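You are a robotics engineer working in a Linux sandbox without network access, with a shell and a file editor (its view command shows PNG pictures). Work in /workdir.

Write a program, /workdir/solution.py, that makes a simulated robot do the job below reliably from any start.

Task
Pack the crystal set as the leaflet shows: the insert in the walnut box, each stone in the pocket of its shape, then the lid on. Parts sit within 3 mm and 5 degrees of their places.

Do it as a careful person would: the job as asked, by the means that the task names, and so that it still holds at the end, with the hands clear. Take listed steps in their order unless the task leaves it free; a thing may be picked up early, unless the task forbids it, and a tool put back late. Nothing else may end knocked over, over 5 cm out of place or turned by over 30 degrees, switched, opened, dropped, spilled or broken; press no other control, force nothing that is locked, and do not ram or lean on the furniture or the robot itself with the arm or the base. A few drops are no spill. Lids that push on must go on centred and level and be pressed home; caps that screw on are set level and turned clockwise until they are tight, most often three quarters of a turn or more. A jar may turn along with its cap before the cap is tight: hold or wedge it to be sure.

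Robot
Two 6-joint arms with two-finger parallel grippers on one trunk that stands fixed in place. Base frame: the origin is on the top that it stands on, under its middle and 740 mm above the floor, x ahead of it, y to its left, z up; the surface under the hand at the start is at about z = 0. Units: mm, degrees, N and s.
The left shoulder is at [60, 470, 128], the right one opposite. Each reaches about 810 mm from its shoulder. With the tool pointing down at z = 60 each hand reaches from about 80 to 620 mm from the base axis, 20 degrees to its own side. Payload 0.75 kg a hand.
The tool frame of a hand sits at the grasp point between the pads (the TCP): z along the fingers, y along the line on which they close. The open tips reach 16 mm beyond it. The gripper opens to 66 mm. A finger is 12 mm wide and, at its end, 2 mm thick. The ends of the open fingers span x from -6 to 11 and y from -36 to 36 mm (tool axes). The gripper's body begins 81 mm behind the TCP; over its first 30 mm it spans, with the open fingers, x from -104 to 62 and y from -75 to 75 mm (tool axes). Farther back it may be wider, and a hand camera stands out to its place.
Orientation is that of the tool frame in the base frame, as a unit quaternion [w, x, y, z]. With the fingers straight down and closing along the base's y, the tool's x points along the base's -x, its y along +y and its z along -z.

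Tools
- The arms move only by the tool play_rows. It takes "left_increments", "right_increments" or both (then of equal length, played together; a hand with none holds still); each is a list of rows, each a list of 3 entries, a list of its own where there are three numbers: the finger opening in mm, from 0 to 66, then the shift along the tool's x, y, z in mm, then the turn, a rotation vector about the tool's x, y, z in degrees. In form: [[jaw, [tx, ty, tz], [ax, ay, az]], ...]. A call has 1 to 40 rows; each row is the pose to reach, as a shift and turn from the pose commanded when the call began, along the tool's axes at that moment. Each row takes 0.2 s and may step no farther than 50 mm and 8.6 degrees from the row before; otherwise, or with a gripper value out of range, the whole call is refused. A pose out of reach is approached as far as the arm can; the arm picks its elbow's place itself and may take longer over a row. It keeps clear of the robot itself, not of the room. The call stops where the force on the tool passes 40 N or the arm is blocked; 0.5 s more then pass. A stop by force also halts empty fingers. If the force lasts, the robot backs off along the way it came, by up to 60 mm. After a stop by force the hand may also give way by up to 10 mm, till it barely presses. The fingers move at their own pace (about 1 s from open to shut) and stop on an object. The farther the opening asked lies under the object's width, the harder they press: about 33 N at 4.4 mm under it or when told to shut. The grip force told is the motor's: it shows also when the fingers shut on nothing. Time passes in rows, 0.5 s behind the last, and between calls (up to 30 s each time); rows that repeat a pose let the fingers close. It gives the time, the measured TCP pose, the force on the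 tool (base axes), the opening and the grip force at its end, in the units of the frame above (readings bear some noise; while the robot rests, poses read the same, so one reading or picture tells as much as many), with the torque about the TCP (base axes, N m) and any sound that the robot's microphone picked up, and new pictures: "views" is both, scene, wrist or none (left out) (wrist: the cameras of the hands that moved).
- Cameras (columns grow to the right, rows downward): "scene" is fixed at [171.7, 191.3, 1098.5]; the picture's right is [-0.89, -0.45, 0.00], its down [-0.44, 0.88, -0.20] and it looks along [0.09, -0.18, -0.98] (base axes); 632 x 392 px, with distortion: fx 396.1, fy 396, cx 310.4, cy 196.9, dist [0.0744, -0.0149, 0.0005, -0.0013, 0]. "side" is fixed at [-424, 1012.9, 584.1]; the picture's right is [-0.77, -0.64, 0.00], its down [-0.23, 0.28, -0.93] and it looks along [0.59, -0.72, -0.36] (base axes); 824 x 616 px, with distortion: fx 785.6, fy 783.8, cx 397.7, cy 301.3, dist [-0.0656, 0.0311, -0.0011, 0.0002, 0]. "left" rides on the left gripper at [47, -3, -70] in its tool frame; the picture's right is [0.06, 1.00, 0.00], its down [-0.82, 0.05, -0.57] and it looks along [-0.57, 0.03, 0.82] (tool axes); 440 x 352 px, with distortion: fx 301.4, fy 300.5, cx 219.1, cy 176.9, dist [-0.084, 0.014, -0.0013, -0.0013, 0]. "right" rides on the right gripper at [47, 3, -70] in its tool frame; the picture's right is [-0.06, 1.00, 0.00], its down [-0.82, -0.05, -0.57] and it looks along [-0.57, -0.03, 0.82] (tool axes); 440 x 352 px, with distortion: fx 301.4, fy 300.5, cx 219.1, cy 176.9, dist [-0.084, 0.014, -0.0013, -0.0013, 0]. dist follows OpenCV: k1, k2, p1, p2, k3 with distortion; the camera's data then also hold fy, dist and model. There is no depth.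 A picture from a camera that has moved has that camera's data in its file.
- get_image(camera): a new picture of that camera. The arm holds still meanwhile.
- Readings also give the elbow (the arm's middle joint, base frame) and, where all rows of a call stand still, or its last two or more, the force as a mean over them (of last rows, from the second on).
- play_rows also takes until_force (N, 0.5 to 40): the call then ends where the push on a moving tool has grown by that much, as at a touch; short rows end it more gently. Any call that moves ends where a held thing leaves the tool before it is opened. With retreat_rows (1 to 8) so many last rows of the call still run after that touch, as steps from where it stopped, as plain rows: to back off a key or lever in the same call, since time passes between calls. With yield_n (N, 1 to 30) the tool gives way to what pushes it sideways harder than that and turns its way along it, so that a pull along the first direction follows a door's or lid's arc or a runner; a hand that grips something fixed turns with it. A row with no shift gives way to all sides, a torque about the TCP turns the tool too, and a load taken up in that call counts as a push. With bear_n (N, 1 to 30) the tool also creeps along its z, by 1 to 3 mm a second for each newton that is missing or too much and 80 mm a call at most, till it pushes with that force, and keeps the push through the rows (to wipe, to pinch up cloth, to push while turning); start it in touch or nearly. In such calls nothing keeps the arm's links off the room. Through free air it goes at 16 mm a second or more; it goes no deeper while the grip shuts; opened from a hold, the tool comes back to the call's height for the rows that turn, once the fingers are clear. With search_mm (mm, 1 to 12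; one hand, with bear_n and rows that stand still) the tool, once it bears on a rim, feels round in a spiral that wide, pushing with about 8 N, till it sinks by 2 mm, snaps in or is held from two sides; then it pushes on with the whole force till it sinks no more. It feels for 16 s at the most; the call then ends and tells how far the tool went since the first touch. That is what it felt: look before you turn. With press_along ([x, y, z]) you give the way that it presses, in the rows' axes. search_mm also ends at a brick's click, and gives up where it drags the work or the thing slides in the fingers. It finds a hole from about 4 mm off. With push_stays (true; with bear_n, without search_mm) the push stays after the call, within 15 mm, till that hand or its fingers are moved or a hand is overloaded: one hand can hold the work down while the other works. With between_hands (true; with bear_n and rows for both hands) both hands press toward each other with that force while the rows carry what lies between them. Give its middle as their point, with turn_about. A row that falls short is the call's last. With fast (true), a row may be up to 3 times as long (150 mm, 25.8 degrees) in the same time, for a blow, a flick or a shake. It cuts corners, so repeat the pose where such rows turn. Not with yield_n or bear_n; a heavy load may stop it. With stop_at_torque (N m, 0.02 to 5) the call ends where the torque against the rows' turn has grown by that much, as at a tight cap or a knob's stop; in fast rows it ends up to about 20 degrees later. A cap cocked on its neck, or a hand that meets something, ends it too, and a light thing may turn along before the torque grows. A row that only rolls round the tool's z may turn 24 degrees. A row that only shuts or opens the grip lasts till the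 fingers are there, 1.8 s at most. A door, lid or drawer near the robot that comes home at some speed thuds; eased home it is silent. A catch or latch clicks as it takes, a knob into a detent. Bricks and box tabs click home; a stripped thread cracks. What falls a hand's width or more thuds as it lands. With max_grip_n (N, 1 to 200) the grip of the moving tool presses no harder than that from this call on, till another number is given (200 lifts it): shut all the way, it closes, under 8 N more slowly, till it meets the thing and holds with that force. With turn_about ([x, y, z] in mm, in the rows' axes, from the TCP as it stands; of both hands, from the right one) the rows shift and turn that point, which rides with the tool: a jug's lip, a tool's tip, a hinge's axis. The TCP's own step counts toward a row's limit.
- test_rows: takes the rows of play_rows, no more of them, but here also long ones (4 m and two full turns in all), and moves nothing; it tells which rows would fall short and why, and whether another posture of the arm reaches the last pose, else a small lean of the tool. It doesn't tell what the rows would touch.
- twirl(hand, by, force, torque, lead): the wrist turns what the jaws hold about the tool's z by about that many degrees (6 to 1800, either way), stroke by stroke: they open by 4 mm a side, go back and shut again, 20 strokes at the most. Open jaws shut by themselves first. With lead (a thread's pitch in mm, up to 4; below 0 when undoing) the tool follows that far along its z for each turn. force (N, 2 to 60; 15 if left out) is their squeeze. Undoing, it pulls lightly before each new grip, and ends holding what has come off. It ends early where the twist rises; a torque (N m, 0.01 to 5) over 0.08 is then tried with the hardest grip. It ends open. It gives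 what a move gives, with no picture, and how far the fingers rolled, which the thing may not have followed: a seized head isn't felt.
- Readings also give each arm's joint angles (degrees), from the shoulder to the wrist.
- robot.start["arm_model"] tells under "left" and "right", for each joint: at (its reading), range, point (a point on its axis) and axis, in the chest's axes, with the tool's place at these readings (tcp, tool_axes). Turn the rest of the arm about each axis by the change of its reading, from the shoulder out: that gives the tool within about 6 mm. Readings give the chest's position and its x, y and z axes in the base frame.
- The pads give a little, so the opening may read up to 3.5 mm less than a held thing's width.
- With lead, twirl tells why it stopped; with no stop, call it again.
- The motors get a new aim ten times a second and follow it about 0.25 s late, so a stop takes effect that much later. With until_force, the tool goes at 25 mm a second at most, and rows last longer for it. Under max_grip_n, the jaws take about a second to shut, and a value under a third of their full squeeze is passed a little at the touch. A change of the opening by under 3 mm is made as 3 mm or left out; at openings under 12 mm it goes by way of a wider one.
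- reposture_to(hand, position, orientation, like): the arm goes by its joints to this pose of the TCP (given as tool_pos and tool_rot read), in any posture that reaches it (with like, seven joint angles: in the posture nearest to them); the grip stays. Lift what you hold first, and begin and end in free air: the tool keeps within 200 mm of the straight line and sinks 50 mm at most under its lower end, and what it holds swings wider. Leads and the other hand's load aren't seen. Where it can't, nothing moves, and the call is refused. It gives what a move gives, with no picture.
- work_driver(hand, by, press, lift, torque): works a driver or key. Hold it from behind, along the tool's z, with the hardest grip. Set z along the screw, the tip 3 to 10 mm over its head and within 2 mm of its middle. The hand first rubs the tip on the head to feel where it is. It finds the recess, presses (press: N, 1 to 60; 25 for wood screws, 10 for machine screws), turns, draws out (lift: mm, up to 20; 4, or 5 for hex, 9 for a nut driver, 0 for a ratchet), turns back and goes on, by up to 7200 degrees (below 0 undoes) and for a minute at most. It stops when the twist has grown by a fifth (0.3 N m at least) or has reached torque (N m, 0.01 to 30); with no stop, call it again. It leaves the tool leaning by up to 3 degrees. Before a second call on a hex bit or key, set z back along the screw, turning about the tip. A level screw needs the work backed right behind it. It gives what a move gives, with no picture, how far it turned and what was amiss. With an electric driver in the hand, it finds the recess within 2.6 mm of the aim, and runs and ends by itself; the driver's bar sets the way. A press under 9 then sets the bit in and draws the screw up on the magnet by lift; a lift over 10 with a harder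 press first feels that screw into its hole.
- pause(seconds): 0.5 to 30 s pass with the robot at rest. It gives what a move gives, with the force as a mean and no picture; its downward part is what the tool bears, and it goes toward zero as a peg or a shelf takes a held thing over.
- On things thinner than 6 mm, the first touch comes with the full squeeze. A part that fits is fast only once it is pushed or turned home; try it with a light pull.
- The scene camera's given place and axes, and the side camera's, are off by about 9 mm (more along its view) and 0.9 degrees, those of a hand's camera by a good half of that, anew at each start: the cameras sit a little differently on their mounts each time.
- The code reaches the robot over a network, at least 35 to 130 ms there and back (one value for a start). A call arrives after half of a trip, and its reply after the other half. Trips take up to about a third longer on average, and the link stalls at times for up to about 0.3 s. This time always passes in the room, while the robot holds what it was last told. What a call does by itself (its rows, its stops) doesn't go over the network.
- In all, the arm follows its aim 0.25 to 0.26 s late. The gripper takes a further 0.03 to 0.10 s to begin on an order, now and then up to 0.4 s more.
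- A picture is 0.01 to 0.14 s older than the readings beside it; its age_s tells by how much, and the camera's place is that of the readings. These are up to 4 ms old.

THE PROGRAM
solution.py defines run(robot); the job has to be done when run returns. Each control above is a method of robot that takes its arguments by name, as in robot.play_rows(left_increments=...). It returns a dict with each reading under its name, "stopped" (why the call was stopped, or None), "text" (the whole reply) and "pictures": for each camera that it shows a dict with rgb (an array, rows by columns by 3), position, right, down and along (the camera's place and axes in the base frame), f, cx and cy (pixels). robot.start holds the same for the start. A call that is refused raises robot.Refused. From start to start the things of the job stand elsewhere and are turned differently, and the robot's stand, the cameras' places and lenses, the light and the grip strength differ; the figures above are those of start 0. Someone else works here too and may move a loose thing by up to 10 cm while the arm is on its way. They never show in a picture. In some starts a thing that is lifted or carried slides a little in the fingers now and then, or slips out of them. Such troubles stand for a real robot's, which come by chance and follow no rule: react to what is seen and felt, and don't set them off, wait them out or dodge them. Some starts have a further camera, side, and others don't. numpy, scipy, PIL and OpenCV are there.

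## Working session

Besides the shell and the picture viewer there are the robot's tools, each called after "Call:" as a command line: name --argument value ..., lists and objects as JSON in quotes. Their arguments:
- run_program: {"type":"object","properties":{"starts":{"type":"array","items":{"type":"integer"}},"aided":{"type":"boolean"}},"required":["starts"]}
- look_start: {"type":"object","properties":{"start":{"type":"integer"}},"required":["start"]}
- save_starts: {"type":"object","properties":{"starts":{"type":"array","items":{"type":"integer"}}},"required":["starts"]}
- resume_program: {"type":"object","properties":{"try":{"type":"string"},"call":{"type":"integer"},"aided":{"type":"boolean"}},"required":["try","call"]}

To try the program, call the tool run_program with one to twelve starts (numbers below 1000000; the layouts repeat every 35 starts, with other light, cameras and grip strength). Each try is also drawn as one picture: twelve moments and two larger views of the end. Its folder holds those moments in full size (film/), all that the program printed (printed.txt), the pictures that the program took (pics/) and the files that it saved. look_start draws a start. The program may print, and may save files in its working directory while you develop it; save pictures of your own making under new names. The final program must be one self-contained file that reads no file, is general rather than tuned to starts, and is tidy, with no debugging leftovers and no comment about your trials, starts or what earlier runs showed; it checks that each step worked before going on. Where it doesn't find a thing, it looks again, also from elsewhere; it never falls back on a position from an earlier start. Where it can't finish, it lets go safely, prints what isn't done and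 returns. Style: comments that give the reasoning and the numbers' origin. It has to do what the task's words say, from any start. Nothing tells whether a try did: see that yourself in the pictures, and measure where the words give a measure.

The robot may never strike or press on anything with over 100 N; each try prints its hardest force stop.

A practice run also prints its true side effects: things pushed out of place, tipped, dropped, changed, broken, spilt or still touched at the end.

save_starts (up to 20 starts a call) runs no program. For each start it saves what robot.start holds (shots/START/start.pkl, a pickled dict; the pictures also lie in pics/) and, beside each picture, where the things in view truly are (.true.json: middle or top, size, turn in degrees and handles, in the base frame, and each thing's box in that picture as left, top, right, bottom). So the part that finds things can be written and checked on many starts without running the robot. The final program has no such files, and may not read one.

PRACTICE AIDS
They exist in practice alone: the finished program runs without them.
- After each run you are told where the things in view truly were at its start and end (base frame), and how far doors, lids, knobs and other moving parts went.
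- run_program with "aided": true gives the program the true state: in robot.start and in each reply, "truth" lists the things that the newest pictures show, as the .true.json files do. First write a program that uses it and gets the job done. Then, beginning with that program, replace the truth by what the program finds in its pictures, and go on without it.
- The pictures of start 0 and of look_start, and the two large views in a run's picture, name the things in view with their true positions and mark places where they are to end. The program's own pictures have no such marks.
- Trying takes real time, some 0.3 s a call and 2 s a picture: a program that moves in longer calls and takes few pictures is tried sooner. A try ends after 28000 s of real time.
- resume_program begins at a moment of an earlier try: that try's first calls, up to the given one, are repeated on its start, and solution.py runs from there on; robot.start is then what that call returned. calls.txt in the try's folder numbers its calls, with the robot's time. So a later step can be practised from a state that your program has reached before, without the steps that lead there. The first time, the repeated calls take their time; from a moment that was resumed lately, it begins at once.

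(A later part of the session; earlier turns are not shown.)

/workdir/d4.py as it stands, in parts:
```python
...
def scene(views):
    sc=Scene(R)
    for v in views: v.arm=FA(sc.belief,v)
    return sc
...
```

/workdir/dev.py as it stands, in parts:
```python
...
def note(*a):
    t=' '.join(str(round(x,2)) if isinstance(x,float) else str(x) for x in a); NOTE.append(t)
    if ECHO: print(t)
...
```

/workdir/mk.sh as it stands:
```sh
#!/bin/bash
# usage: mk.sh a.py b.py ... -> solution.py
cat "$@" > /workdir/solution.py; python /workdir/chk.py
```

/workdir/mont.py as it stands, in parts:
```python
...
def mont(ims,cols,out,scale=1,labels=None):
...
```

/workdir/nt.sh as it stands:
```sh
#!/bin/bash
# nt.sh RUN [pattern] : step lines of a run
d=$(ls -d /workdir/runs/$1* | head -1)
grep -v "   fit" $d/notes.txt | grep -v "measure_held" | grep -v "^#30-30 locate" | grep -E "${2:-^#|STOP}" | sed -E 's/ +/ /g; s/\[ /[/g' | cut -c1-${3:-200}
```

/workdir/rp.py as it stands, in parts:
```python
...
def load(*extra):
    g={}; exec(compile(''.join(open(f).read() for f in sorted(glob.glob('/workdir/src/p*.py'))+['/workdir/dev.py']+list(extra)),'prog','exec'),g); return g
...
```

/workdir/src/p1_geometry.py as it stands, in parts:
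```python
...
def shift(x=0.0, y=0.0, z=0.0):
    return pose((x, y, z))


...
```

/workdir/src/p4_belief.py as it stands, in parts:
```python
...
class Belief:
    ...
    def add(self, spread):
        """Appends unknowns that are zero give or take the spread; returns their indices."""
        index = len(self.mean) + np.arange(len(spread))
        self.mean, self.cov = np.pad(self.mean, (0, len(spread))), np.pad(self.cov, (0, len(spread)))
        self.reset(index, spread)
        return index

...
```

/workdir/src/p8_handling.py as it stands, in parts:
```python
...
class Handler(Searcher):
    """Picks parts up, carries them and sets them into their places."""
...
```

```bash
cd /workdir; ./nt.sh 026_start68 | grep -E "insert|lid|STOP" | cut -c1-190; python - <<'E'
import pickle,glob
for d in sorted(glob.glob('runs/02[1-6]*/log.pkl')):
    L=pickle.load(open(d,'rb'))
    for i,(n,k,r) in enumerate(L):
        if r.get('stopped'):
            s='left' if 'left_increments' in k else 'right'
            print(d.split('/')[1],i,r['stopped'][:60],r['time'],r[s+'_tool_pos'],r[s+'_grip_width'],r[s+'_grip_force'],'before',L[i-1][2].get(s+'_grip_width'),L[i-1][2].get(s+'_grip_force'),L[i-1][2]['time'],len(k[s+'_increments']))
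E
```

```text
#30-45 take left insert w 46.3 lean 1 off [0.8 0.24 -2.21 0.45 -1.02 -0.77] at [342.73 218.96 -0.14]
 STOP 46 stopped in row 8 (left hand): the held thing left the tool; the commanded pose is now the measured one
#48-50 examine insert True [344.44 217.15 22. ] [343.48 217.78 11. ] 0 3 ('true', [338.0, 219.0, 11.0], 4.0, 0, [0.0, 22.0])
#50-60 take left insert w 46.3 lean 0 off [-0.07 0.14 1.23 0.26 -0.22 -0.62] at [343.51 217.64 -0.04]
#66-81 lower insert [1.66 -1.71 3.74 -1.23 -0.78 -0.18] [-0.4 -0.1 18.6] ('true', [276.0, 8.0, 21.0], -90.0, 1, [7.0, 34.0])
#84-86 measure insert [1.55 -0.71 4.08 0.68 -0.94 -0.05] ('true', [273.0, 9.0, 21.0], -90.0, 1, [7.0, 35.0])
#86-103 press insert 20.0 ('true', [273.0, 8.0, 17.0], -90.0, 0, [6.0, 28.0])
#103-104 measure insert [1.84 -0.47 0.53 0.56 0.09 -0.06] ('true', [273.0, 8.0, 17.0], -90.0, 0, [6.0, 28.0])
#387-399 take left lid w 57.5 lean 1 off [0.99 0.27 0.72 0.51 0.04 0.25] at [279.53 326.11 0.15]
 STOP 400 stopped in row 6 (left hand): the held thing left the tool; the commanded pose is now the measured one
#403-405 examine lid True [280.57 326.98 34. ] [279.65 323.26 17.07] 0 -168 ('true', [274.0, 325.0, 17.0], -167.0, 0, [0.0, 34.0])
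#405-422 take left lid w 57.5 lean 1 off [0.54 -0.13 -3.21 -0.24 0.52 0.02] at [278.99 323.03 0.11]
#427-434 lower lid [-0.09 -0.98 -0.14 0.19 0.04 0.07] [2. -2.7 8.5] ('true', [275.0, 9.0, 37.0], -90.0, 1, [20.0, 55.0])
#437-439 measure lid [1.18 0.48 -0.54 -0.37 -0.01 0.04] ('true', [275.0, 9.0, 37.0], -90.0, 0, [20.0, 54.0])
#439-456 press lid 20.0 ('true', [275.0, 7.0, 37.0], -90.0, 0, [20.0, 54.0])
#456-457 measure lid [2.44 0.94 -0.35 -0.58 -0.02 0.06] ('true', [275.0, 7.0, 37.0], -90.0, 0, [20.0, 54.0])
026_start68 46 stopped in row 8 (left hand): the held thing left the tool;  119.1 [342.6, 224.2, 70.4] 13.2 0.0 before 46.3 19.4 116.5 9
026_start68 400 stopped in row 6 (left hand): the held thing left the tool;  641.2 [268.0, 331.2, 65.6] 22.1 0.0 before 57.5 18.8 638.8 12
```

```bash
cd /workdir && ls shots/3 shots/3/pics; python - <<'E'
import json,glob
t=json.load(open(glob.glob('/workdir/shots/3/pics/*scene.true.json')[0]))
t=t if isinstance(t,list) else t.get('things',t)
print([x for x in t if 'leaflet' in x['name']])
E
cat mont.py
```

```text
shots/3:
pics
start.pkl

shots/3/pics:
000_left.json
000_left.png
000_left.true.json
000_right.json
000_right.png
000_right.true.json
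000_scene.json
000_scene.png
000_scene.true.json
000_side.json
000_side.png
000_side.true.json
[{'name': 'leaflet', 'centre': [578.0, 60.0, 133.0], 'size': [420.0, 193.0, 265.0], 'yaw': -90.0, 'tilt': 0, 'foot_top_z': [0.0, 265.0], 'box': [187, 35, 357, 176]}]
import cv2,numpy as np
def mont(ims,cols,out,scale=1,labels=None):
    ims=[cv2.imread(i) if isinstance(i,str) else i for i in ims]
    if scale!=1: ims=[cv2.resize(i,None,fx=scale,fy=scale,interpolation=cv2.INTER_CUBIC if scale>1 else cv2.INTER_AREA) for i in ims]
    h=max(i.shape[0] for i in ims); w=max(i.shape[1] for i in ims)
    rows=(len(ims)+cols-1)//cols
    M=np.zeros((rows*h,cols*w,3),np.uint8)
    for k,i in enumerate(ims):
        r,c=divmod(k,cols); M[r*h:r*h+i.shape[0],c*w:c*w+i.shape[1]]=i
        if labels: cv2.putText(M,str(labels[k]),(c*w+3,r*h+14),0,0.45,(0,255,255),1,cv2.LINE_AA)
    cv2.imwrite(out,M)
def plot(series,title='',w=440,h=300,line=True):
    """series: list of (x,y)"""
    im=np.full((h,w,3),255,np.uint8)
    X=np.concatenate([np.asarray(s[0],float) for s in series]);Y=np.concatenate([np.asarray(s[1],float) for s in series])
    x0,x1,y0,y1=X.min(),X.max()+1e-9,Y.min(),Y.max()+1e-9
    f=lambda x,y:(int(45+(x-x0)/(x1-x0)*(w-55)),int(h-22-(y-y0)/(y1-y0)*(h-42)))
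    for v in np.linspace(y0,y1,5):
        cv2.line(im,f(x0,v),f(x1,v),(230,230,230)); cv2.putText(im,'%.2f'%v,(0,f(x0,v)[1]+4),0,0.35,(0,0,0),1,cv2.LINE_AA)
    for v in np.linspace(x0,x1,5): cv2.putText(im,'%.1f'%v,(min(f(v,y0)[0]-10,w-35),h-6),0,0.35,(0,0,0),1,cv2.LINE_AA)
    if y0<0<y1: cv2.line(im,f(x0,0),f(x1,0),(150,150,150))
    for s,c in zip(series,[(200,0,0),(0,0,220),(0,150,0),(200,0,200),(0,150,200),(0,0,0),(120,120,0)]*9):
        P=[f(x,y) for x,y in zip(s[0],s[1])]
        for p in P: cv2.circle(im,p,2,c,-1)
        if line:
            for a,b in zip(P,P[1:]): cv2.line(im,a,b,c,1,cv2.LINE_AA)
    cv2.putText(im,title,(50,13),0,0.45,(0,0,0),1,cv2.LINE_AA)
    return im
```

```bash
cd /workdir && python - <<'E'
import json,glob,cv2,numpy as np
from mont import mont
ims=[];lab=[]
for s in range(35):
    f=f'shots/{s}/pics/000_side.png'
    if not glob.glob(f): continue
    t=json.load(open(f.replace('.png','.true.json'))); t=t if isinstance(t,list) else t.get('things',t)
    b=[x for x in t if 'leaflet' in x['name']]
    if not b: continue
    l,u,r,d=b[0]['box']; im=cv2.imread(f)[max(u,0):d,max(l,0):r]
    ims.append(cv2.resize(im,(330,290),interpolation=cv2.INTER_CUBIC)); lab.append(s)
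print(lab); mont(ims[:12],4,'tmp/a.png',labels=lab)
E
```

```text
[0, 1, 2, 3, 4, 5, 6, 7, 8, 9, 10, 11, 13, 14, 15, 16, 17, 18, 19, 20, 21, 22, 23, 24, 25, 26, 27, 28, 29, 30, 31, 32, 33, 34]
```

View /workdir/tmp/a.png

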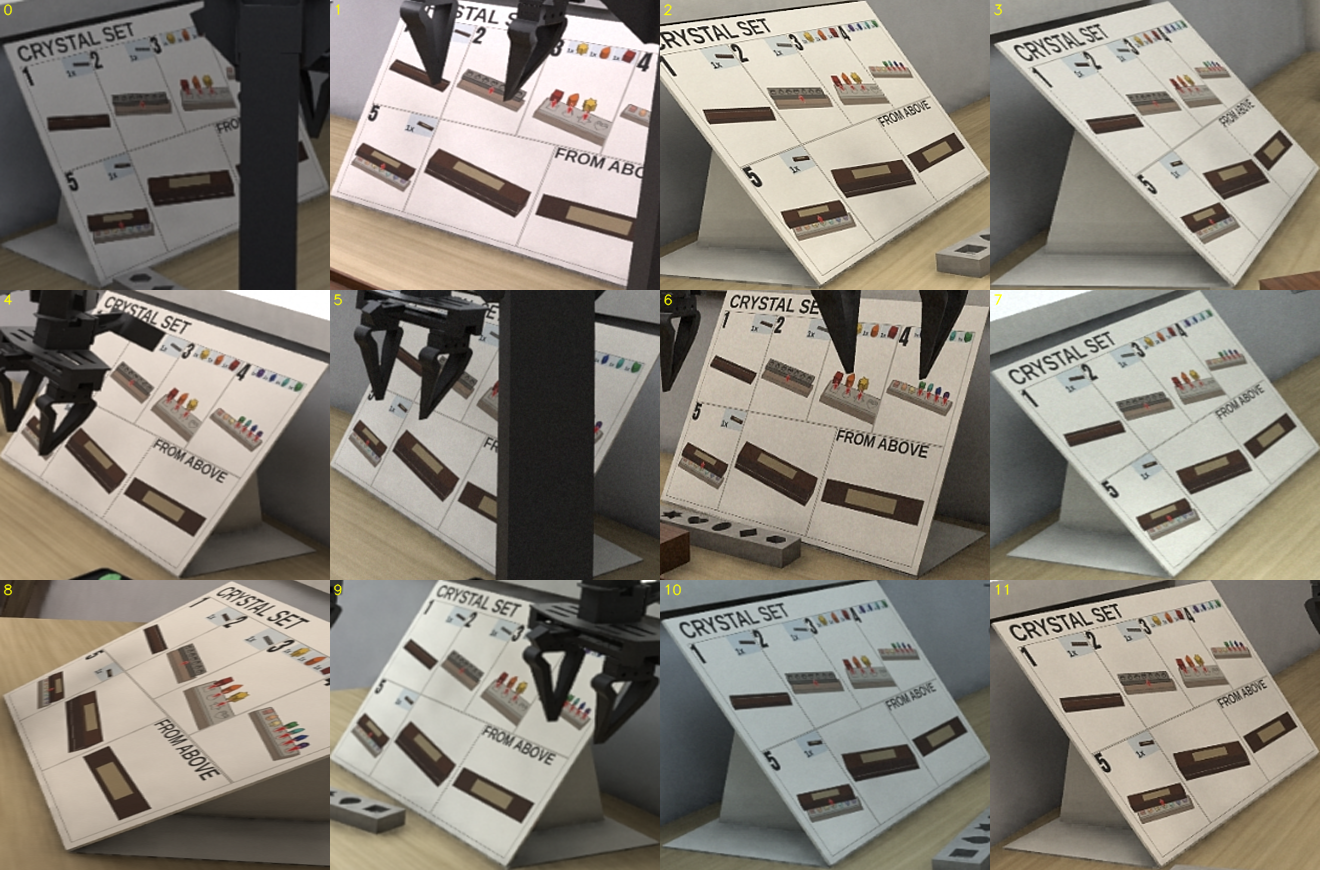

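```bash
cd /workdir && cat > x8.py <<'E'
# fault injection: the first lowering of each part aims 2.3-3 mm off
_lower=Handler.lower; DONE=set(); RNG=[]
def _biased_lower(self,arm,part,goal,depth):
    if not RNG:
        st=arm.robot.start; RNG.append(np.random.default_rng(int(abs(st['left_tool_pos'][0]*10+st['right_tool_pos'][1]*10))))
    if part.name not in DONE:
        DONE.add(part.name); a=RNG[0].integers(8)*np.pi/4; d=RNG[0].uniform(2.3,3)*np.array([np.cos(a),np.sin(a)])
        goal=shift(*d)@goal; note('#INJECT bias',part.name,d)
    return _lower(self,arm,part,goal,depth)
Handler.lower=_biased_lower
E
./mk.sh src/p*.py dev.py x8.py && python -c "import solution"; awk '{ if (length($0)>140) a++; else if (length($0)>120) b++ } END {print a, b}' src/p*.py
```

```text
check ok 1842 lines
3 42
```

Call:
run_program --starts '[44,35,37,39]' --aided true

```text
start 44: the program ran to its end; ended at 617 s after 375 calls; force stops 0; side effects: none; picture: runs/027_start44/film.png
truly, at the start (base frame, mm): pocket insert middle [345.0, 40.0, 11.0], turned 111.0 degrees; jasper cube middle [341.0, -378.0, 15.0], turned -73.0 degrees; carnelian drop middle [278.0, -310.0, 15.0], turned -18.0 degrees; calcite star middle [216.0, -383.0, 15.0], turned -78.0 degrees; aventurine heart middle [402.0, -305.0, 15.0], turned -123.0 degrees; amazonite oval middle [213.0, -313.0, 15.0], turned -28.0 degrees; lapis diamond middle [278.0, -381.0, 15.0], turned -113.0 degrees; amethyst point middle [340.0, -308.0, 18.0], turned -68.0 degrees; walnut lid middle [377.0, 366.0, 17.0], turned 117.0 degrees; leaflet middle [543.0, -33.0, 133.0], turned -90.0 degrees; walnut box middle [224.0, -40.0, 10.0], turned -90.0 degrees; sorting tray middle [309.0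, -345.0, 5.0], turned -88.0 degrees; barrel bead middle [208.0, -559.0, 22.0], turned -90.0 degrees
truly, at the end (base frame, mm): pocket insert middle [226.0, -40.0, 17.0], turned -90.0 degrees; jasper cube middle [226.0, 80.0, 30.0], turned 0.0 degrees; carnelian drop middle [227.0, 40.0, 30.0], turned -90.0 degrees; calcite star middle [226.0, 0.0, 30.0], turned -30.0 degrees; aventurine heart middle [225.0, -40.0, 30.0], turned -90.0 degrees; amazonite oval middle [226.0, -80.0, 30.0], turned -90.0 degrees; lapis diamond middle [225.0, -120.0, 30.0], turned -90.0 degrees; amethyst point middle [226.0, -160.0, 33.0], turned -30.0 degrees; walnut lid middle [226.0, -40.0, 37.0], turned -90.0 degrees; sorting tray middle [309.0, -345.0, 5.0], turned -88.0 degrees; barrel bead middle [208.0, -559.0, 22.0], turned -90.0 degrees; round bead middle [208.0, -615.0, 19.0], turned -90.0 degrees; wheel bead middle [264.0, -615.0, 15.0], turned -90.0 degrees; faceted bead middle [320.0, -615.0, 18.0], turned -90.0 degrees; bead board middle [264.0, -615.0, 7.0], turned -90.0 degrees; wheel bead middle [264.0, -671.0, 15.0], turned -90.0 degrees
The set is packed.
calls 376 pics 122 real 420 sim 617.3

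start 35: the program ran to its end; ended at 729 s after 427 calls; force stops 0; side effects: none; picture: runs/027_start35/film.png
truly, at the start (base frame, mm): pocket insert middle [369.0, 217.0, 11.0], turned -8.0 degrees; jasper cube middle [342.0, -324.0, 15.0], turned -48.0 degrees; carnelian drop middle [257.0, -288.0, 15.0], turned 7.0 degrees; calcite star middle [231.0, -380.0, 15.0], turned -53.0 degrees; aventurine heart middle [367.0, -232.0, 15.0], turned -98.0 degrees; amazonite oval middle [199.0, -318.0, 15.0], turned -3.0 degrees; lapis diamond middle [286.0, -352.0, 15.0], turned -88.0 degrees; amethyst point middle [312.0, -261.0, 18.0], turned -43.0 degrees; walnut lid middle [518.0, 392.0, 17.0], turned -147.0 degrees; walnut box middle [274.0, 10.0, 10.0], turned -90.0 degrees; sorting tray middle [299.0, -306.0, 5.0], turned -63.0 degrees; leaflet middle [628.0, 10.0, 133.0], turned -90.0 degrees; barrel bead middle [258.0, -509.0, 22.0], turned -90.0 degrees
truly, at the end (base frame, mm): pocket insert middle [276.0, 8.0, 17.0], turned -90.0 degrees; jasper cube middle [276.0, 127.0, 30.0], turned 0.0 degrees; carnelian drop middle [278.0, 88.0, 30.0], turned -89.0 degrees; calcite star middle [276.0, 49.0, 30.0], turned -30.0 degrees; aventurine heart middle [276.0, 9.0, 30.0], turned -90.0 degrees; amazonite oval middle [275.0, -32.0, 30.0], turned -90.0 degrees; lapis diamond middle [276.0, -73.0, 30.0], turned -90.0 degrees; amethyst point middle [277.0, -112.0, 33.0], turned -31.0 degrees; walnut lid middle [277.0, 7.0, 37.0], turned -90.0 degrees; barrel bead middle [258.0, -509.0, 22.0], turned -90.0 degrees; sorting tray middle [299.0, -306.0, 5.0], turned -63.0 degrees; round bead middle [258.0, -565.0, 19.0], turned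 -90.0 degrees; wheel bead middle [314.0, -565.0, 15.0], turned -90.0 degrees; bead board middle [314.0, -565.0, 7.0], turned -90.0 degrees; faceted bead middle [370.0, -565.0, 18.0], turned -90.0 degrees; wheel bead middle [258.0, -621.0, 15.0], turned -90.0 degrees
the lid has slipped out of the fingers; looking again
The set is packed.
calls 428 pics 141 real 505 sim 729.3

start 37: the program ran to its end; ended at 583 s after 353 calls; force stops 0; side effects: none; picture: runs/027_start37/film.png
truly, at the start (base frame, mm): pocket insert middle [393.0, 3.0, 11.0], turned -103.0 degrees; jasper cube middle [263.0, -333.0, 15.0], turned -91.0 degrees; carnelian drop middle [225.0, -249.0, 15.0], turned -36.0 degrees; calcite star middle [143.0, -299.0, 15.0], turned -96.0 degrees; aventurine heart middle [344.0, -283.0, 15.0], turned -141.0 degrees; amazonite oval middle [162.0, -232.0, 15.0], turned -46.0 degrees; lapis diamond middle [202.0, -316.0, 15.0], turned -131.0 degrees; amethyst point middle [284.0, -266.0, 18.0], turned -86.0 degrees; walnut lid middle [260.0, 339.0, 17.0], turned 6.0 degrees; walnut box middle [274.0, 10.0, 10.0], turned -90.0 degrees; leaflet middle [621.0, -14.0, 133.0], turned -91.0 degrees; sorting tray middle [244.0, -291.0, 5.0], turned -106.0 degrees; barrel bead middle [258.0, -509.0, 22.0], turned -90.0 degrees
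truly, at the end (base frame, mm): pocket insert middle [276.0, 10.0, 17.0], turned -90.0 degrees; jasper cube middle [277.0, 130.0, 30.0], turned 0.0 degrees; carnelian drop middle [278.0, 90.0, 30.0], turned -90.0 degrees; calcite star middle [276.0, 51.0, 30.0], turned -90.0 degrees; aventurine heart middle [275.0, 9.0, 30.0], turned -90.0 degrees; amazonite oval middle [275.0, -30.0, 30.0], turned -90.0 degrees; lapis diamond middle [276.0, -70.0, 30.0], turned -89.0 degrees; amethyst point middle [277.0, -110.0, 33.0], turned -90.0 degrees; walnut lid middle [277.0, 10.0, 37.0], turned -90.0 degrees; barrel bead middle [258.0, -509.0, 22.0], turned -90.0 degrees; sorting tray middle [244.0, -291.0, 5.0], turned -106.0 degrees; round bead middle [258.0, -565.0, 19.0], turned -90.0 degrees; wheel bead middle [314.0, -565.0, 15.0], turned -90.0 degrees; bead board middle [314.0, -565.0, 7.0], turned -90.0 degrees; faceted bead middle [370.0, -565.0, 18.0], turned -90.0 degrees; wheel bead middle [258.0, -621.0, 15.0], turned -90.0 degrees
the insert is not where it was; looking again
The set is packed.
calls 354 pics 131 real 391 sim 583.2

start 39: the program ran to its end; ended at 586 s after 368 calls; force stops 0; side effects: none; picture: runs/027_start39/film.png
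truly, at the start (base frame, mm): pocket insert middle [270.0, 193.0, 11.0], turned -12.0 degrees; jasper cube middle [394.0, -341.0, 15.0], turned -61.0 degrees; carnelian drop middle [319.0, -287.0, 15.0], turned -6.0 degrees; calcite star middle [273.0, -371.0, 15.0], turned -66.0 degrees; aventurine heart middle [439.0, -257.0, 15.0], turned -111.0 degrees; amazonite oval middle [256.0, -303.0, 15.0], turned -16.0 degrees; lapis diamond middle [333.0, -356.0, 15.0], turned -101.0 degrees; amethyst point middle [379.0, -273.0, 18.0], turned -56.0 degrees; walnut lid middle [438.0, 331.0, 17.0], turned 167.0 degrees; sorting tray middle [356.0, -314.0, 5.0], turned -76.0 degrees; walnut box middle [274.0, -40.0, 10.0], turned -90.0 degrees; leaflet middle [628.0, -40.0, 133.0], turned -90.0 degrees; barrel bead middle [258.0, -559.0, 22.0], turned -90.0 degrees; faceted bead middle [370.0, -615.0, 18.0], turned -90.0 degrees; wheel bead middle [314.0, -615.0, 15.0], turned -90.0 degrees; bead board middle [314.0, -615.0, 7.0], turned -90.0 degrees
truly, at the end (base frame, mm): pocket insert middle [276.0, -39.0, 17.0], turned -90.0 degrees; jasper cube middle [275.0, 81.0, 30.0], turned 0.0 degrees; carnelian drop middle [277.0, 41.0, 30.0], turned -91.0 degrees; calcite star middle [276.0, 1.0, 30.0], turned -30.0 degrees; aventurine heart middle [276.0, -38.0, 30.0], turned -90.0 degrees; amazonite oval middle [276.0, -78.0, 30.0], turned -90.0 degrees; lapis diamond middle [277.0, -119.0, 30.0], turned -90.0 degrees; amethyst point middle [276.0, -158.0, 33.0], turned -30.0 degrees; walnut lid middle [276.0, -38.0, 37.0], turned -90.0 degrees; barrel bead middle [258.0, -559.0, 22.0], turned -90.0 degrees; sorting tray middle [356.0, -314.0, 5.0], turned -76.0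 degrees; round bead middle [258.0, -615.0, 19.0], turned -90.0 degrees; wheel bead middle [314.0, -615.0, 15.0], turned -90.0 degrees; bead board middle [314.0, -615.0, 7.0], turned -90.0 degrees; faceted bead middle [370.0, -615.0, 18.0], turned -90.0 degrees; wheel bead middle [258.0, -671.0, 15.0], turned -90.0 degrees
The set is packed.
calls 369 pics 121 real 394 sim 586.0
```

```bash
cd /workdir && ls && cat mk.sh && wc -l src/p*.py && cat src/p1*.py src/p2*.py
```

```text
b1.py
b2.py
b3.py
b4.py
b5.py
b6.py
b7.py
b8.py
chk.py
d1.py
d2.py
d3.py
d4.py
d5.py
d6.py
d7.py
d8.py
dev.py
e1.py
e2.py
e3.py
ed.py
explib.py
f1.py
f2.py
f3.py
f4.py
fake.py
fin.py
fp.py
j1.py
j2.py
j3.py
l1.py
mk.sh
mont.py
nt.sh
off.py
pics
res.sh
rp.py
runs
shots
sl.py
sm.py
solution.py
src
src_old1
src_old2
src_old3
src_old4
start0
t1.py
t2.py
t3.py
t4.py
t5.py
t6.py
tmp
tr.py
v1.py
v2.py
v3.py
v4.py
v5.py
v6.py
vis.py
vis2.py
x1.py
x2.py
x3.py
x4.py
x5.py
x6.py
x7.py
x8.py
xlib.py
#!/bin/bash
# usage: mk.sh a.py b.py ... -> solution.py
cat "$@" > /workdir/solution.py; python /workdir/chk.py
  167 src/p1_geometry.py
  218 src/p2_parts.py
  239 src/p3_vision.py
   88 src/p4_belief.py
  170 src/p5_arm.py
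  208 src/p6_scene.py
  198 src/p7_search.py
  308 src/p8_handling.py
  156 src/p9_job.py
 1752 total
"""Pack the crystal set: the insert into the box, each stone into its pocket, the lid on.

The pockets and the box leave only about 1 mm of play, while the arms' readings are off by
several millimetres and degrees. So every picture of a hand's camera is matched against edge
models of the parts and of the fingers, and one Kalman filter learns from these matches both
where the parts are and how the arms and cameras are off. Units are mm, degrees and N.
"""
from itertools import islice, product

import cv2
import numpy as np
from numpy.linalg import inv, norm, solve
from scipy.spatial.transform import Rotation

# ---------------------------------------------------------------------------- geometry


def unit(vectors):
    return vectors / norm(vectors, axis=-1, keepdims=True)


def turn(vector):
    """Rotation matrix of a rotation vector in degrees."""
    return cv2.Rodrigues(np.radians(np.asarray(vector, float)))[0]


def turn_vector(rotation):
    """Rotation vector in degrees; the skew part keeps its precision for tiny turns."""
    skew = (rotation - rotation.T)[[2, 0, 1], [1, 2, 0]] / 2
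    cosine = (np.trace(rotation) - 1) / 2
    if cosine < -0.9:
        return np.degrees(cv2.Rodrigues(rotation)[0].ravel())
    return np.degrees(skew / np.sinc(np.arctan2(norm(skew), cosine) / np.pi))


def pose(position=(0, 0, 0), rotation=np.eye(3)):
    matrix = np.eye(4)
    matrix[:3, :3], matrix[:3, 3] = rotation, position
    return matrix


def shift(x=0.0, y=0.0, z=0.0):
    return pose((x, y, z))


def spin(x=0.0, y=0.0, z=0.0):
    return pose(rotation=turn((x, y, z)))


def twist(step):
    """Pose of a shift and a rotation vector, six numbers in all."""
    return pose(step[:3], turn(step[3:]))


def untwist(matrix):
    return np.r_[matrix[:3, 3], turn_vector(matrix[:3, :3])]


def level(x, y, z, yaw):
    """Pose of something that stands upright."""
    return shift(x, y, z) @ spin(z=yaw)


def heading(matrix):
    return np.degrees(np.arctan2(matrix[1, 0] - matrix[0, 1], matrix[0, 0] + matrix[1, 1]))


def tilt(matrix):
    return np.degrees(np.arccos(np.clip(matrix[2, 2], -1, 1)))


def upright(matrix):
    return level(*matrix[:3, 3], heading(matrix))


def apply(matrix, points):
    return np.asarray(points, float) @ matrix[:3, :3].T + matrix[:3, 3]


def nearest_rotation(matrix):
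    left, _, right = np.linalg.svd(matrix)
    return left @ right


def at_height(outline, z):
    return np.c_[outline, np.full(len(outline), float(z))]


def rectangle(length, width):
    return np.array([[-1, -1], [1, -1], [1, 1], [-1, 1]]) * [length / 2, width / 2]


def regular(corners, *radii):
    """Polygon round the origin, with a corner on +x; the radii take turns."""
    angles = np.arange(corners) * 2 * np.pi / corners
    return np.c_[np.cos(angles), np.sin(angles)] * np.resize(radii, corners)[:, None]


def mirrored(half):
    """Whole outline from its x >= 0 half, which is listed from bottom to top."""
    return np.array(half + [(-x, y) for x, y in half[::-1] if x > 0], float)


def gap(first, second):
    """Distance between the convex hulls of two sets of points in a plane; below 0 they overlap."""
    ways = regular(48, 1).T
    return ((second[:, :2] @ ways).min(0) - (first[:, :2] @ ways).max(0)).max()


def widened(outline, margin):
    """Anticlockwise outline with every side moved outward by the margin."""
    sides = np.roll(outline, -1, 0) - outline
    after = sides[:, ::-1] * [1, -1] / norm(sides, axis=1)[:, None]
    before = np.roll(after, 1, 0)
    return outline + margin * (before + after) / (1 + (before * after).sum(1))[:, None]


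def blunted(outline, length):
    """Outline with each acute corner cut off by this length along its two sides."""
    corners = []
    for before, corner, after in zip(np.roll(outline, 1, 0), outline, np.roll(outline, -1, 0)):
        sides = unit(np.array([before, after]) - corner)
        corners += list(corner + length * sides) if sides[0] @ sides[1] > 0.2 else [corner]
    return np.array(corners)


# ---------------------------------------------------------------------------- the arms

# Link lengths are the distances between the joint axes in robot.start["arm_model"].
SHOULDER = {"left": np.array([60.0, 470, 128]), "right": np.array([60.0, -470, 128])}
UPPER_ARM, FOREARM, HAND = np.array([59.5, 0, 300]), 300.0, 199.8
FINGERS_DOWN = spin(y=180)


def forward(side, joints):
    """Tool pose for waist, shoulder, elbow, forearm roll, wrist pitch and hand roll."""
    upper = turn((0, 0, joints[0])) @ turn((0, joints[1], 0))
    fore = upper @ turn((0, joints[2], 0))
    hand = fore @ turn((0, 0, joints[3])) @ turn((0, joints[4], 0)) @ turn((0, 0, joints[5]))
    return pose(SHOULDER[side] + upper @ UPPER_ARM + FOREARM * fore[:, 2] + HAND * hand[:, 2], hand)


def inverse(side, tool):
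    """Joints (elbow up) for a tool pose; out of reach they are those of the stretched arm."""
    wrist = tool[:3, 3] - HAND * tool[:3, 2] - SHOULDER[side]
    upper, crank = norm(UPPER_ARM), np.arctan2(UPPER_ARM[0], UPPER_ARM[2])
    bend = np.arccos(np.clip((wrist @ wrist - upper ** 2 - FOREARM ** 2) / (2 * upper * FOREARM), -1, 1))
    lean = np.arctan2(norm(wrist[:2]), wrist[2]) - np.arctan2(FOREARM * np.sin(bend), upper + FOREARM * np.cos(bend))
    arm = np.degrees([np.arctan2(wrist[1], wrist[0]), lean - crank, bend + crank])
    rest = (turn((0, 0, arm[0])) @ turn((0, arm[1] + arm[2], 0))).T @ tool[:3, :3]
    return np.r_[arm, np.degrees([np.arctan2(rest[1, 2], rest[0, 2]), np.arccos(np.clip(rest[2, 2], -1, 1)),
                                  np.arctan2(rest[2, 1], -rest[2, 0])])]


def reachable(side, tool):
    """Inside the joint ranges with a margin, and away from the stretched elbow and wrist."""
    joints = inverse(side, tool)
    return bool(np.all(joints > [-120, -60, 36, -70, 20, -166]) and np.all(joints < [120, 62, 165, 70, 118, 166]))


def camera_mount(side):
    """The hand camera's place in the tool frame, as the robot's description gives it."""
    sign = 1 if side == "left" else -1
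    right, along = np.array([0.06 * sign, 0.998, 0]), np.array([-0.574, 0.034 * sign, 0.818])
    return pose((47, -3 * sign, -70), nearest_rotation(np.c_[right, np.cross(along, right), along]))


# ---------------------------------------------------------------------------- the parts
# Sizes were measured on the set by fitting these outlines to many pictures. A part's frame has
# its origin in the middle of its underside, x along its length and z up.

BOX_SIZE, BOX_INSIDE, BOX_FLOOR = (296.0, 58.0, 20.0), (286.4, 48.4), 6.0
CRADLE_SIZE, CRADLE_INSIDE = (334.6, 88.6, 8.9), (299.6, 61.6)
INSERT_SIZE, POCKET_PITCH, POCKET_DEPTH, POCKET_PLAY = (284.5, 46.6, 22.0), 40.0, 9.0, 1.0
LID_SIZE, LABEL_SIZE, LABEL_DOTS = (296.0, 58.0, 34.0), (150.5, 36.3), (31.6, -9.5)
TRAY_FLOOR = 4.0
TABLE_COLOUR = np.array([190.0, 172.0, 130.0])      # the pictures are balanced to this
WALNUT_COLOUR = np.array([88.0, 62.0, 46.0])

# In the leaflet's order, which is also that of the pockets along the insert's x. Each entry:
# pocket outline, height of the straight sides, whole height, colour of the top, the angle after
# which the shape repeats, and where flat pads hold it still: the directions of the line between
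# them, and that line's y.
STONES = {
    "cube": (rectangle(23.07, 23.07), 21, 21, (205, 100, 82), 90, (0, 90), 0),
    "drop": (mirrored([(0, -14.15), (7.08, -11.89), (11.44, -6.32), (11.58, 0.07), (7.98, 7.43), (1.7, 15.96)]),
             21, 21, (238, 152, 85), 360, (0,), -3),
    "star": (regular(12, 17.39, 10.5), 21, 21, (245, 222, 110), 60, (0, 60, 120), 0),
    "heart": (mirrored([(0, -15.36), (7.73, -8.76), (13.46, -1.48), (15.09, 5.13), (12.21, 11.32), (6.4, 13.09), (0, 9.3)]),
              21, 21, (135, 208, 140), 360, (0,), 4.5),
    "oval": (mirrored([(2.48, -17.11), (6.78, -13.56), (9.57, -7.49), (10.58, 0), (9.57, 7.49), (6.78, 13.56), (2.48, 17.11)]),
             21, 21, (140, 228, 215), 180, (0,), 0),
    "diamond": (regular(4, 13.27, 18.76), 21, 21, (95, 120, 210), 180, (35.3, 144.7), 0),
    "amethyst": (regular(6, 13.68), 15.7, 28, (148, 105, 192), 60, (30, 90, 150), 0),
}

# A sample of a model's edge: its point, the edge's direction, the normal of the upright face
# that it bounds, and the mix of red, green and blue that rises along that normal, once for when
# the face is turned to the camera and once for when it is turned away.
EDGE = np.dtype([(name, float, 3) for name in ("at", "along", "normal", "facing", "averted")])
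LIGHTER, DARKER, HIDDEN = np.full(3, 1 / 3), np.full(3, -1 / 3), np.zeros(3)


def spaced(start, end, step):
    """Points along an edge; its corners are left out, being blurred."""
    length = norm(end - start)
    count = max(1, round((length - 1.4) / step))
    return start + np.outer(0.7 + (np.arange(count) + 0.5) * (length - 1.4) / count, unit(end - start))


def rim(outline, z, facing, averted, step, hollow=False):
    """Edge samples round an anticlockwise outline."""
    corners, samples = at_height(outline, z), []
    for start, end in zip(corners, np.roll(corners, -1, 0)):
        along = unit(end - start)
        normal = np.cross(along, (0, 0, -1 if hollow else 1))
        samples += [(point, along, normal, facing, averted) for point in spaced(start, end, step)]
    return np.array(samples, EDGE)


def prism(outline, height):
    return np.vstack([at_height(outline, 0), at_height(outline, height)])


class Part:
    """A rigid thing: its shape, its edges and the estimate of its pose.

    The pose is kept relative to its holder, which is an arm, another part or None for the table.
    """

    def __init__(self, name, outline, height, edges):
        self.name, self.outline, self.height, self.edges = name, outline, height, edges
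        self.top = height                                   # where its upright sides end
        self.crown = edges                                  # the edges that show when it is packed
        self.corners = prism(outline, height)
        self.belief = self.index = self.base = self.holder = self.home = None
        self.host = self                                    # where it belongs, if anywhere
        self.packed, self.in_sight, self.presses, self.depth_error, self.look_alikes = False, False, 0, 0.0, []

    def join(self, belief):
        self.belief, self.index = belief, belief.add(np.zeros(6))
        return self

    def belongs(self, host, place, depth, period=360):
        """Its place in the packed set, how deep it sinks into it, and after what turn it fits again."""
        self.host, self.place, self.depth, self.period = host, place, depth, period
        return self

    def put(self, base, spread, holder=None):
        """Starts a new estimate."""
        self.base, self.holder = base, holder
        self.belief.reset(self.index, spread)

    @property
    def unknowns(self):
        return np.r_[self.index, self.holder.unknowns] if self.holder else self.index

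    def local(self, state=None):
        return self.base @ twist((self.belief.mean if state is None else state)[self.index])

    def pose(self, state=None):
        return self.holder.pose(state) @ self.local(state) if self.holder else self.local(state)

    def body(self):
        return apply(self.pose(), self.corners)

    def middle(self):
        return apply(self.pose(), (0, 0, self.top / 2))

    def resting(self, place, z):
        """This pose, raised or lowered till the lowest corner is at z."""
        return shift(z=z - apply(place, self.corners)[:, 2].min()) @ place

    def width(self, grip):
        """Width between the pads of a hand that has this pose in the part's frame."""
        return np.ptp(self.corners @ grip[:3, 1])


def make_cradle():
    """The light frame that is nailed to the table round the box: the one thing that cannot move."""
    outline, top = rectangle(*CRADLE_SIZE[:2]), CRADLE_SIZE[2]
    return Part("cradle", outline, top, np.concatenate([
        rim(rectangle(*CRADLE_INSIDE), top, LIGHTER, HIDDEN, 4), rim(outline, top, DARKER, DARKER, 4)]))


def make_box():
    outline, top = rectangle(*BOX_SIZE[:2]), BOX_SIZE[2]
    return Part("box", outline, top, np.concatenate([
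        rim(outline, top, DARKER, LIGHTER, 4), rim(rectangle(*BOX_INSIDE), top, DARKER, DARKER, 4, hollow=True)]))


def pocket_place(number):
    """Pose, in the insert's frame, of a stone that sits in its pocket."""
    return shift(POCKET_PITCH * (number - (len(STONES) - 1) / 2), 0, INSERT_SIZE[2] - POCKET_DEPTH)


def make_insert():
    """Blue less some red lifts the grey insert above table, cradle and walnut alike."""
    outline, top = rectangle(*INSERT_SIZE[:2]), INSERT_SIZE[2]
    pockets = [rim(entry[0] + pocket_place(number)[:2, 3], top, DARKER, DARKER, 2, hollow=True)
               for number, entry in enumerate(STONES.values())]
    return Part("insert", outline, top, np.concatenate([rim(outline, top, DARKER, (0.5, 0, -1.5), 3)] + pockets))


def make_lid():
    """Walnut is redder than table, cradle and tray; set on the box, the lid shows no lower edge."""
    outline, top, paler = rectangle(*LID_SIZE[:2]), LID_SIZE[2], (-0.6, 0.6, 0.6)
    crown = np.concatenate([rim(outline, top, DARKER, paler, 4), rim(rectangle(*LABEL_SIZE), top, DARKER, DARKER, 2)])
    lid = Part("lid", outline, top, np.concatenate([crown, rim(outline, 0, paler, HIDDEN, 4)]))
    lid.crown = crown
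    return lid


class Stone(Part):
    """A stone's own hue sets it off from all else; in the open its top is lighter than its sides."""

    def __init__(self, name):
        pocket, shoulder, height, colour, _, self.grip_lines, self.grip_y = STONES[name]
        outline, hue = widened(pocket, -POCKET_PLAY), colour - np.mean(colour)
        self.colour, self.hue, self.pointed = np.array(colour), unit(hue), height > shoulder
        # Any end of a prism will do as its top, and any face of the cube; this bounds their tilt.
        self.most_tilt = 180 if self.pointed else 55 if name == "cube" else 90
        bevel = 0.0 if self.pointed else 0.3
        inset = widened(outline, -bevel / 2)
        crown = np.concatenate([rim(inset, shoulder - bevel, HIDDEN, -self.hue, 1),
                                rim(widened(inset, -bevel), shoulder - bevel, DARKER, HIDDEN, 1)])
        super().__init__(name, outline, height, np.concatenate([crown, rim(inset, bevel, -self.hue, HIDDEN, 1.2)]))
        self.crown, self.top, self.corners = crown, shoulder, np.vstack([prism(outline, shoulder), [0, 0, height]])
        # A tenth of a millimetre of blur on an outline this small passes for 1 % of its distance.
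        self.depth_error = 0.01

        body = blunted(inset, 0.9)                          # the bevel takes about 0.7 mm off a sharp point
        low, high, apex = at_height(body, bevel), at_height(body, shoulder - bevel), np.array([0, 0, height - bevel])
        along = np.roll(low, -1, 0) - low
        sides, roofs = unit(np.cross(along, (0, 0, 1))), unit(np.cross(along, apex - high))
        creases = []                                        # each with its ends and the normals of its two faces
        for i in range(len(low)):
            creases += [(low[i], low[i] + along[i], (0, 0, -1), sides[i]), (high[i], high[i] + along[i], sides[i], roofs[i])]
            if np.cross(along[i - 1], along[i])[2] > 0:
                creases += [(low[i], high[i], sides[i - 1], sides[i]), (high[i], apex, roofs[i - 1], roofs[i])]
        samples = [((point, unit(end - start), unit(first + second), -self.hue, -self.hue), (first, second))
                   for start, end, first, second in creases for point in spaced(start, end, 1.2)]
        self.creases, self.faces = np.array([sample for sample, _ in samples], EDGE), np.array([faces for _, faces in samples])

    def silhouette(self, eye):
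        """The edges between a face that an eye in the stone's frame sees and one that it does not."""
        edges = self.creases[(np.einsum("nfi,ni->nf", self.faces, eye - self.creases["at"]) > 0).sum(1) == 1]
        # Those seen against the stone's own points or lobes do not stand out.
        sight = (edges["at"] + 0.8 * edges["normal"])[:, None] + np.linspace(-24, 24, 33)[:, None] * unit(edges["at"] - eye)[:, None]
        across, border = sight @ (1, 1j, 0), self.crown["at"] @ (1, 1j, 0)
        inside = abs(across) < np.interp(np.angle(across), np.angle(border), abs(border), period=2 * np.pi)
        return edges[~(inside & (sight[..., 2] > 0.5) & (sight[..., 2] < self.top - 0.5)).any(1)]


# Corners of a finger's silhouette in the tool frame (y counted from its pad), triangulated from
# pictures at several openings: back of the finger, the tip's three corners, the inner edge's root.
FINGER = np.array([(13.9, 13.9, -12), (8.2, 1.7, 16.1), (8.2, 0, 16.1), (-1.7, -0.1, 16.1), (-22.3, 5.7, -40)])
FINGER_TIP, FINGER_MIDDLE = 16.1, 2.5


def finger_ends(opening):
    """The last 14 mm of each finger, which is what comes down between the stones."""
    end = np.vstack([FINGER[1:4], (-1.7, 1.7, 16.1), (11, 7.8, 2), (11, 0, 2), (-7, 4, 2), (-7, 0, 2)])
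    return [(end + [0, opening / 2, 0]) * [1, sign, 1] for sign in (1, -1)]


def hand_above(opening):
    """The rest of each finger; then the gripper's body, as described, with its camera and wrist."""
    root = np.array([(14, 14, -12), (-12, 14, -12), (-12, 0, -12), (14, 0, -12), (18, 28, -40), (-22, 28, -40)])
    body = [at_height(rectangle(166, 150) - (21, 0), -81), [(64, -22, -58), (64, 22, -58)], at_height(rectangle(70, 70), -HAND)]
    return [(root + [0, opening / 2, 0]) * [1, sign, 1] for sign in (1, -1)] + [np.vstack(body)]


def finger_edges(opening):
    samples = []
    for sign in (1, -1):
        corners = (FINGER + [0, opening / 2, 0]) * [1, sign, 1]
        for first, shares in ((0, np.linspace(0, 0.95, 20)), (2, np.linspace(0.15, 0.85, 10)), (3, np.linspace(0.04, 1, 30))):
            side = corners[first + 1] - corners[first]
            outward = np.cross(corners[first] - [47, 0, -70], side) * sign
            samples += [(corners[first] + share * side, side / norm(side), outward / norm(outward), LIGHTER, LIGHTER)
                        for share in shares]
    return np.array(samples, EDGE)
```

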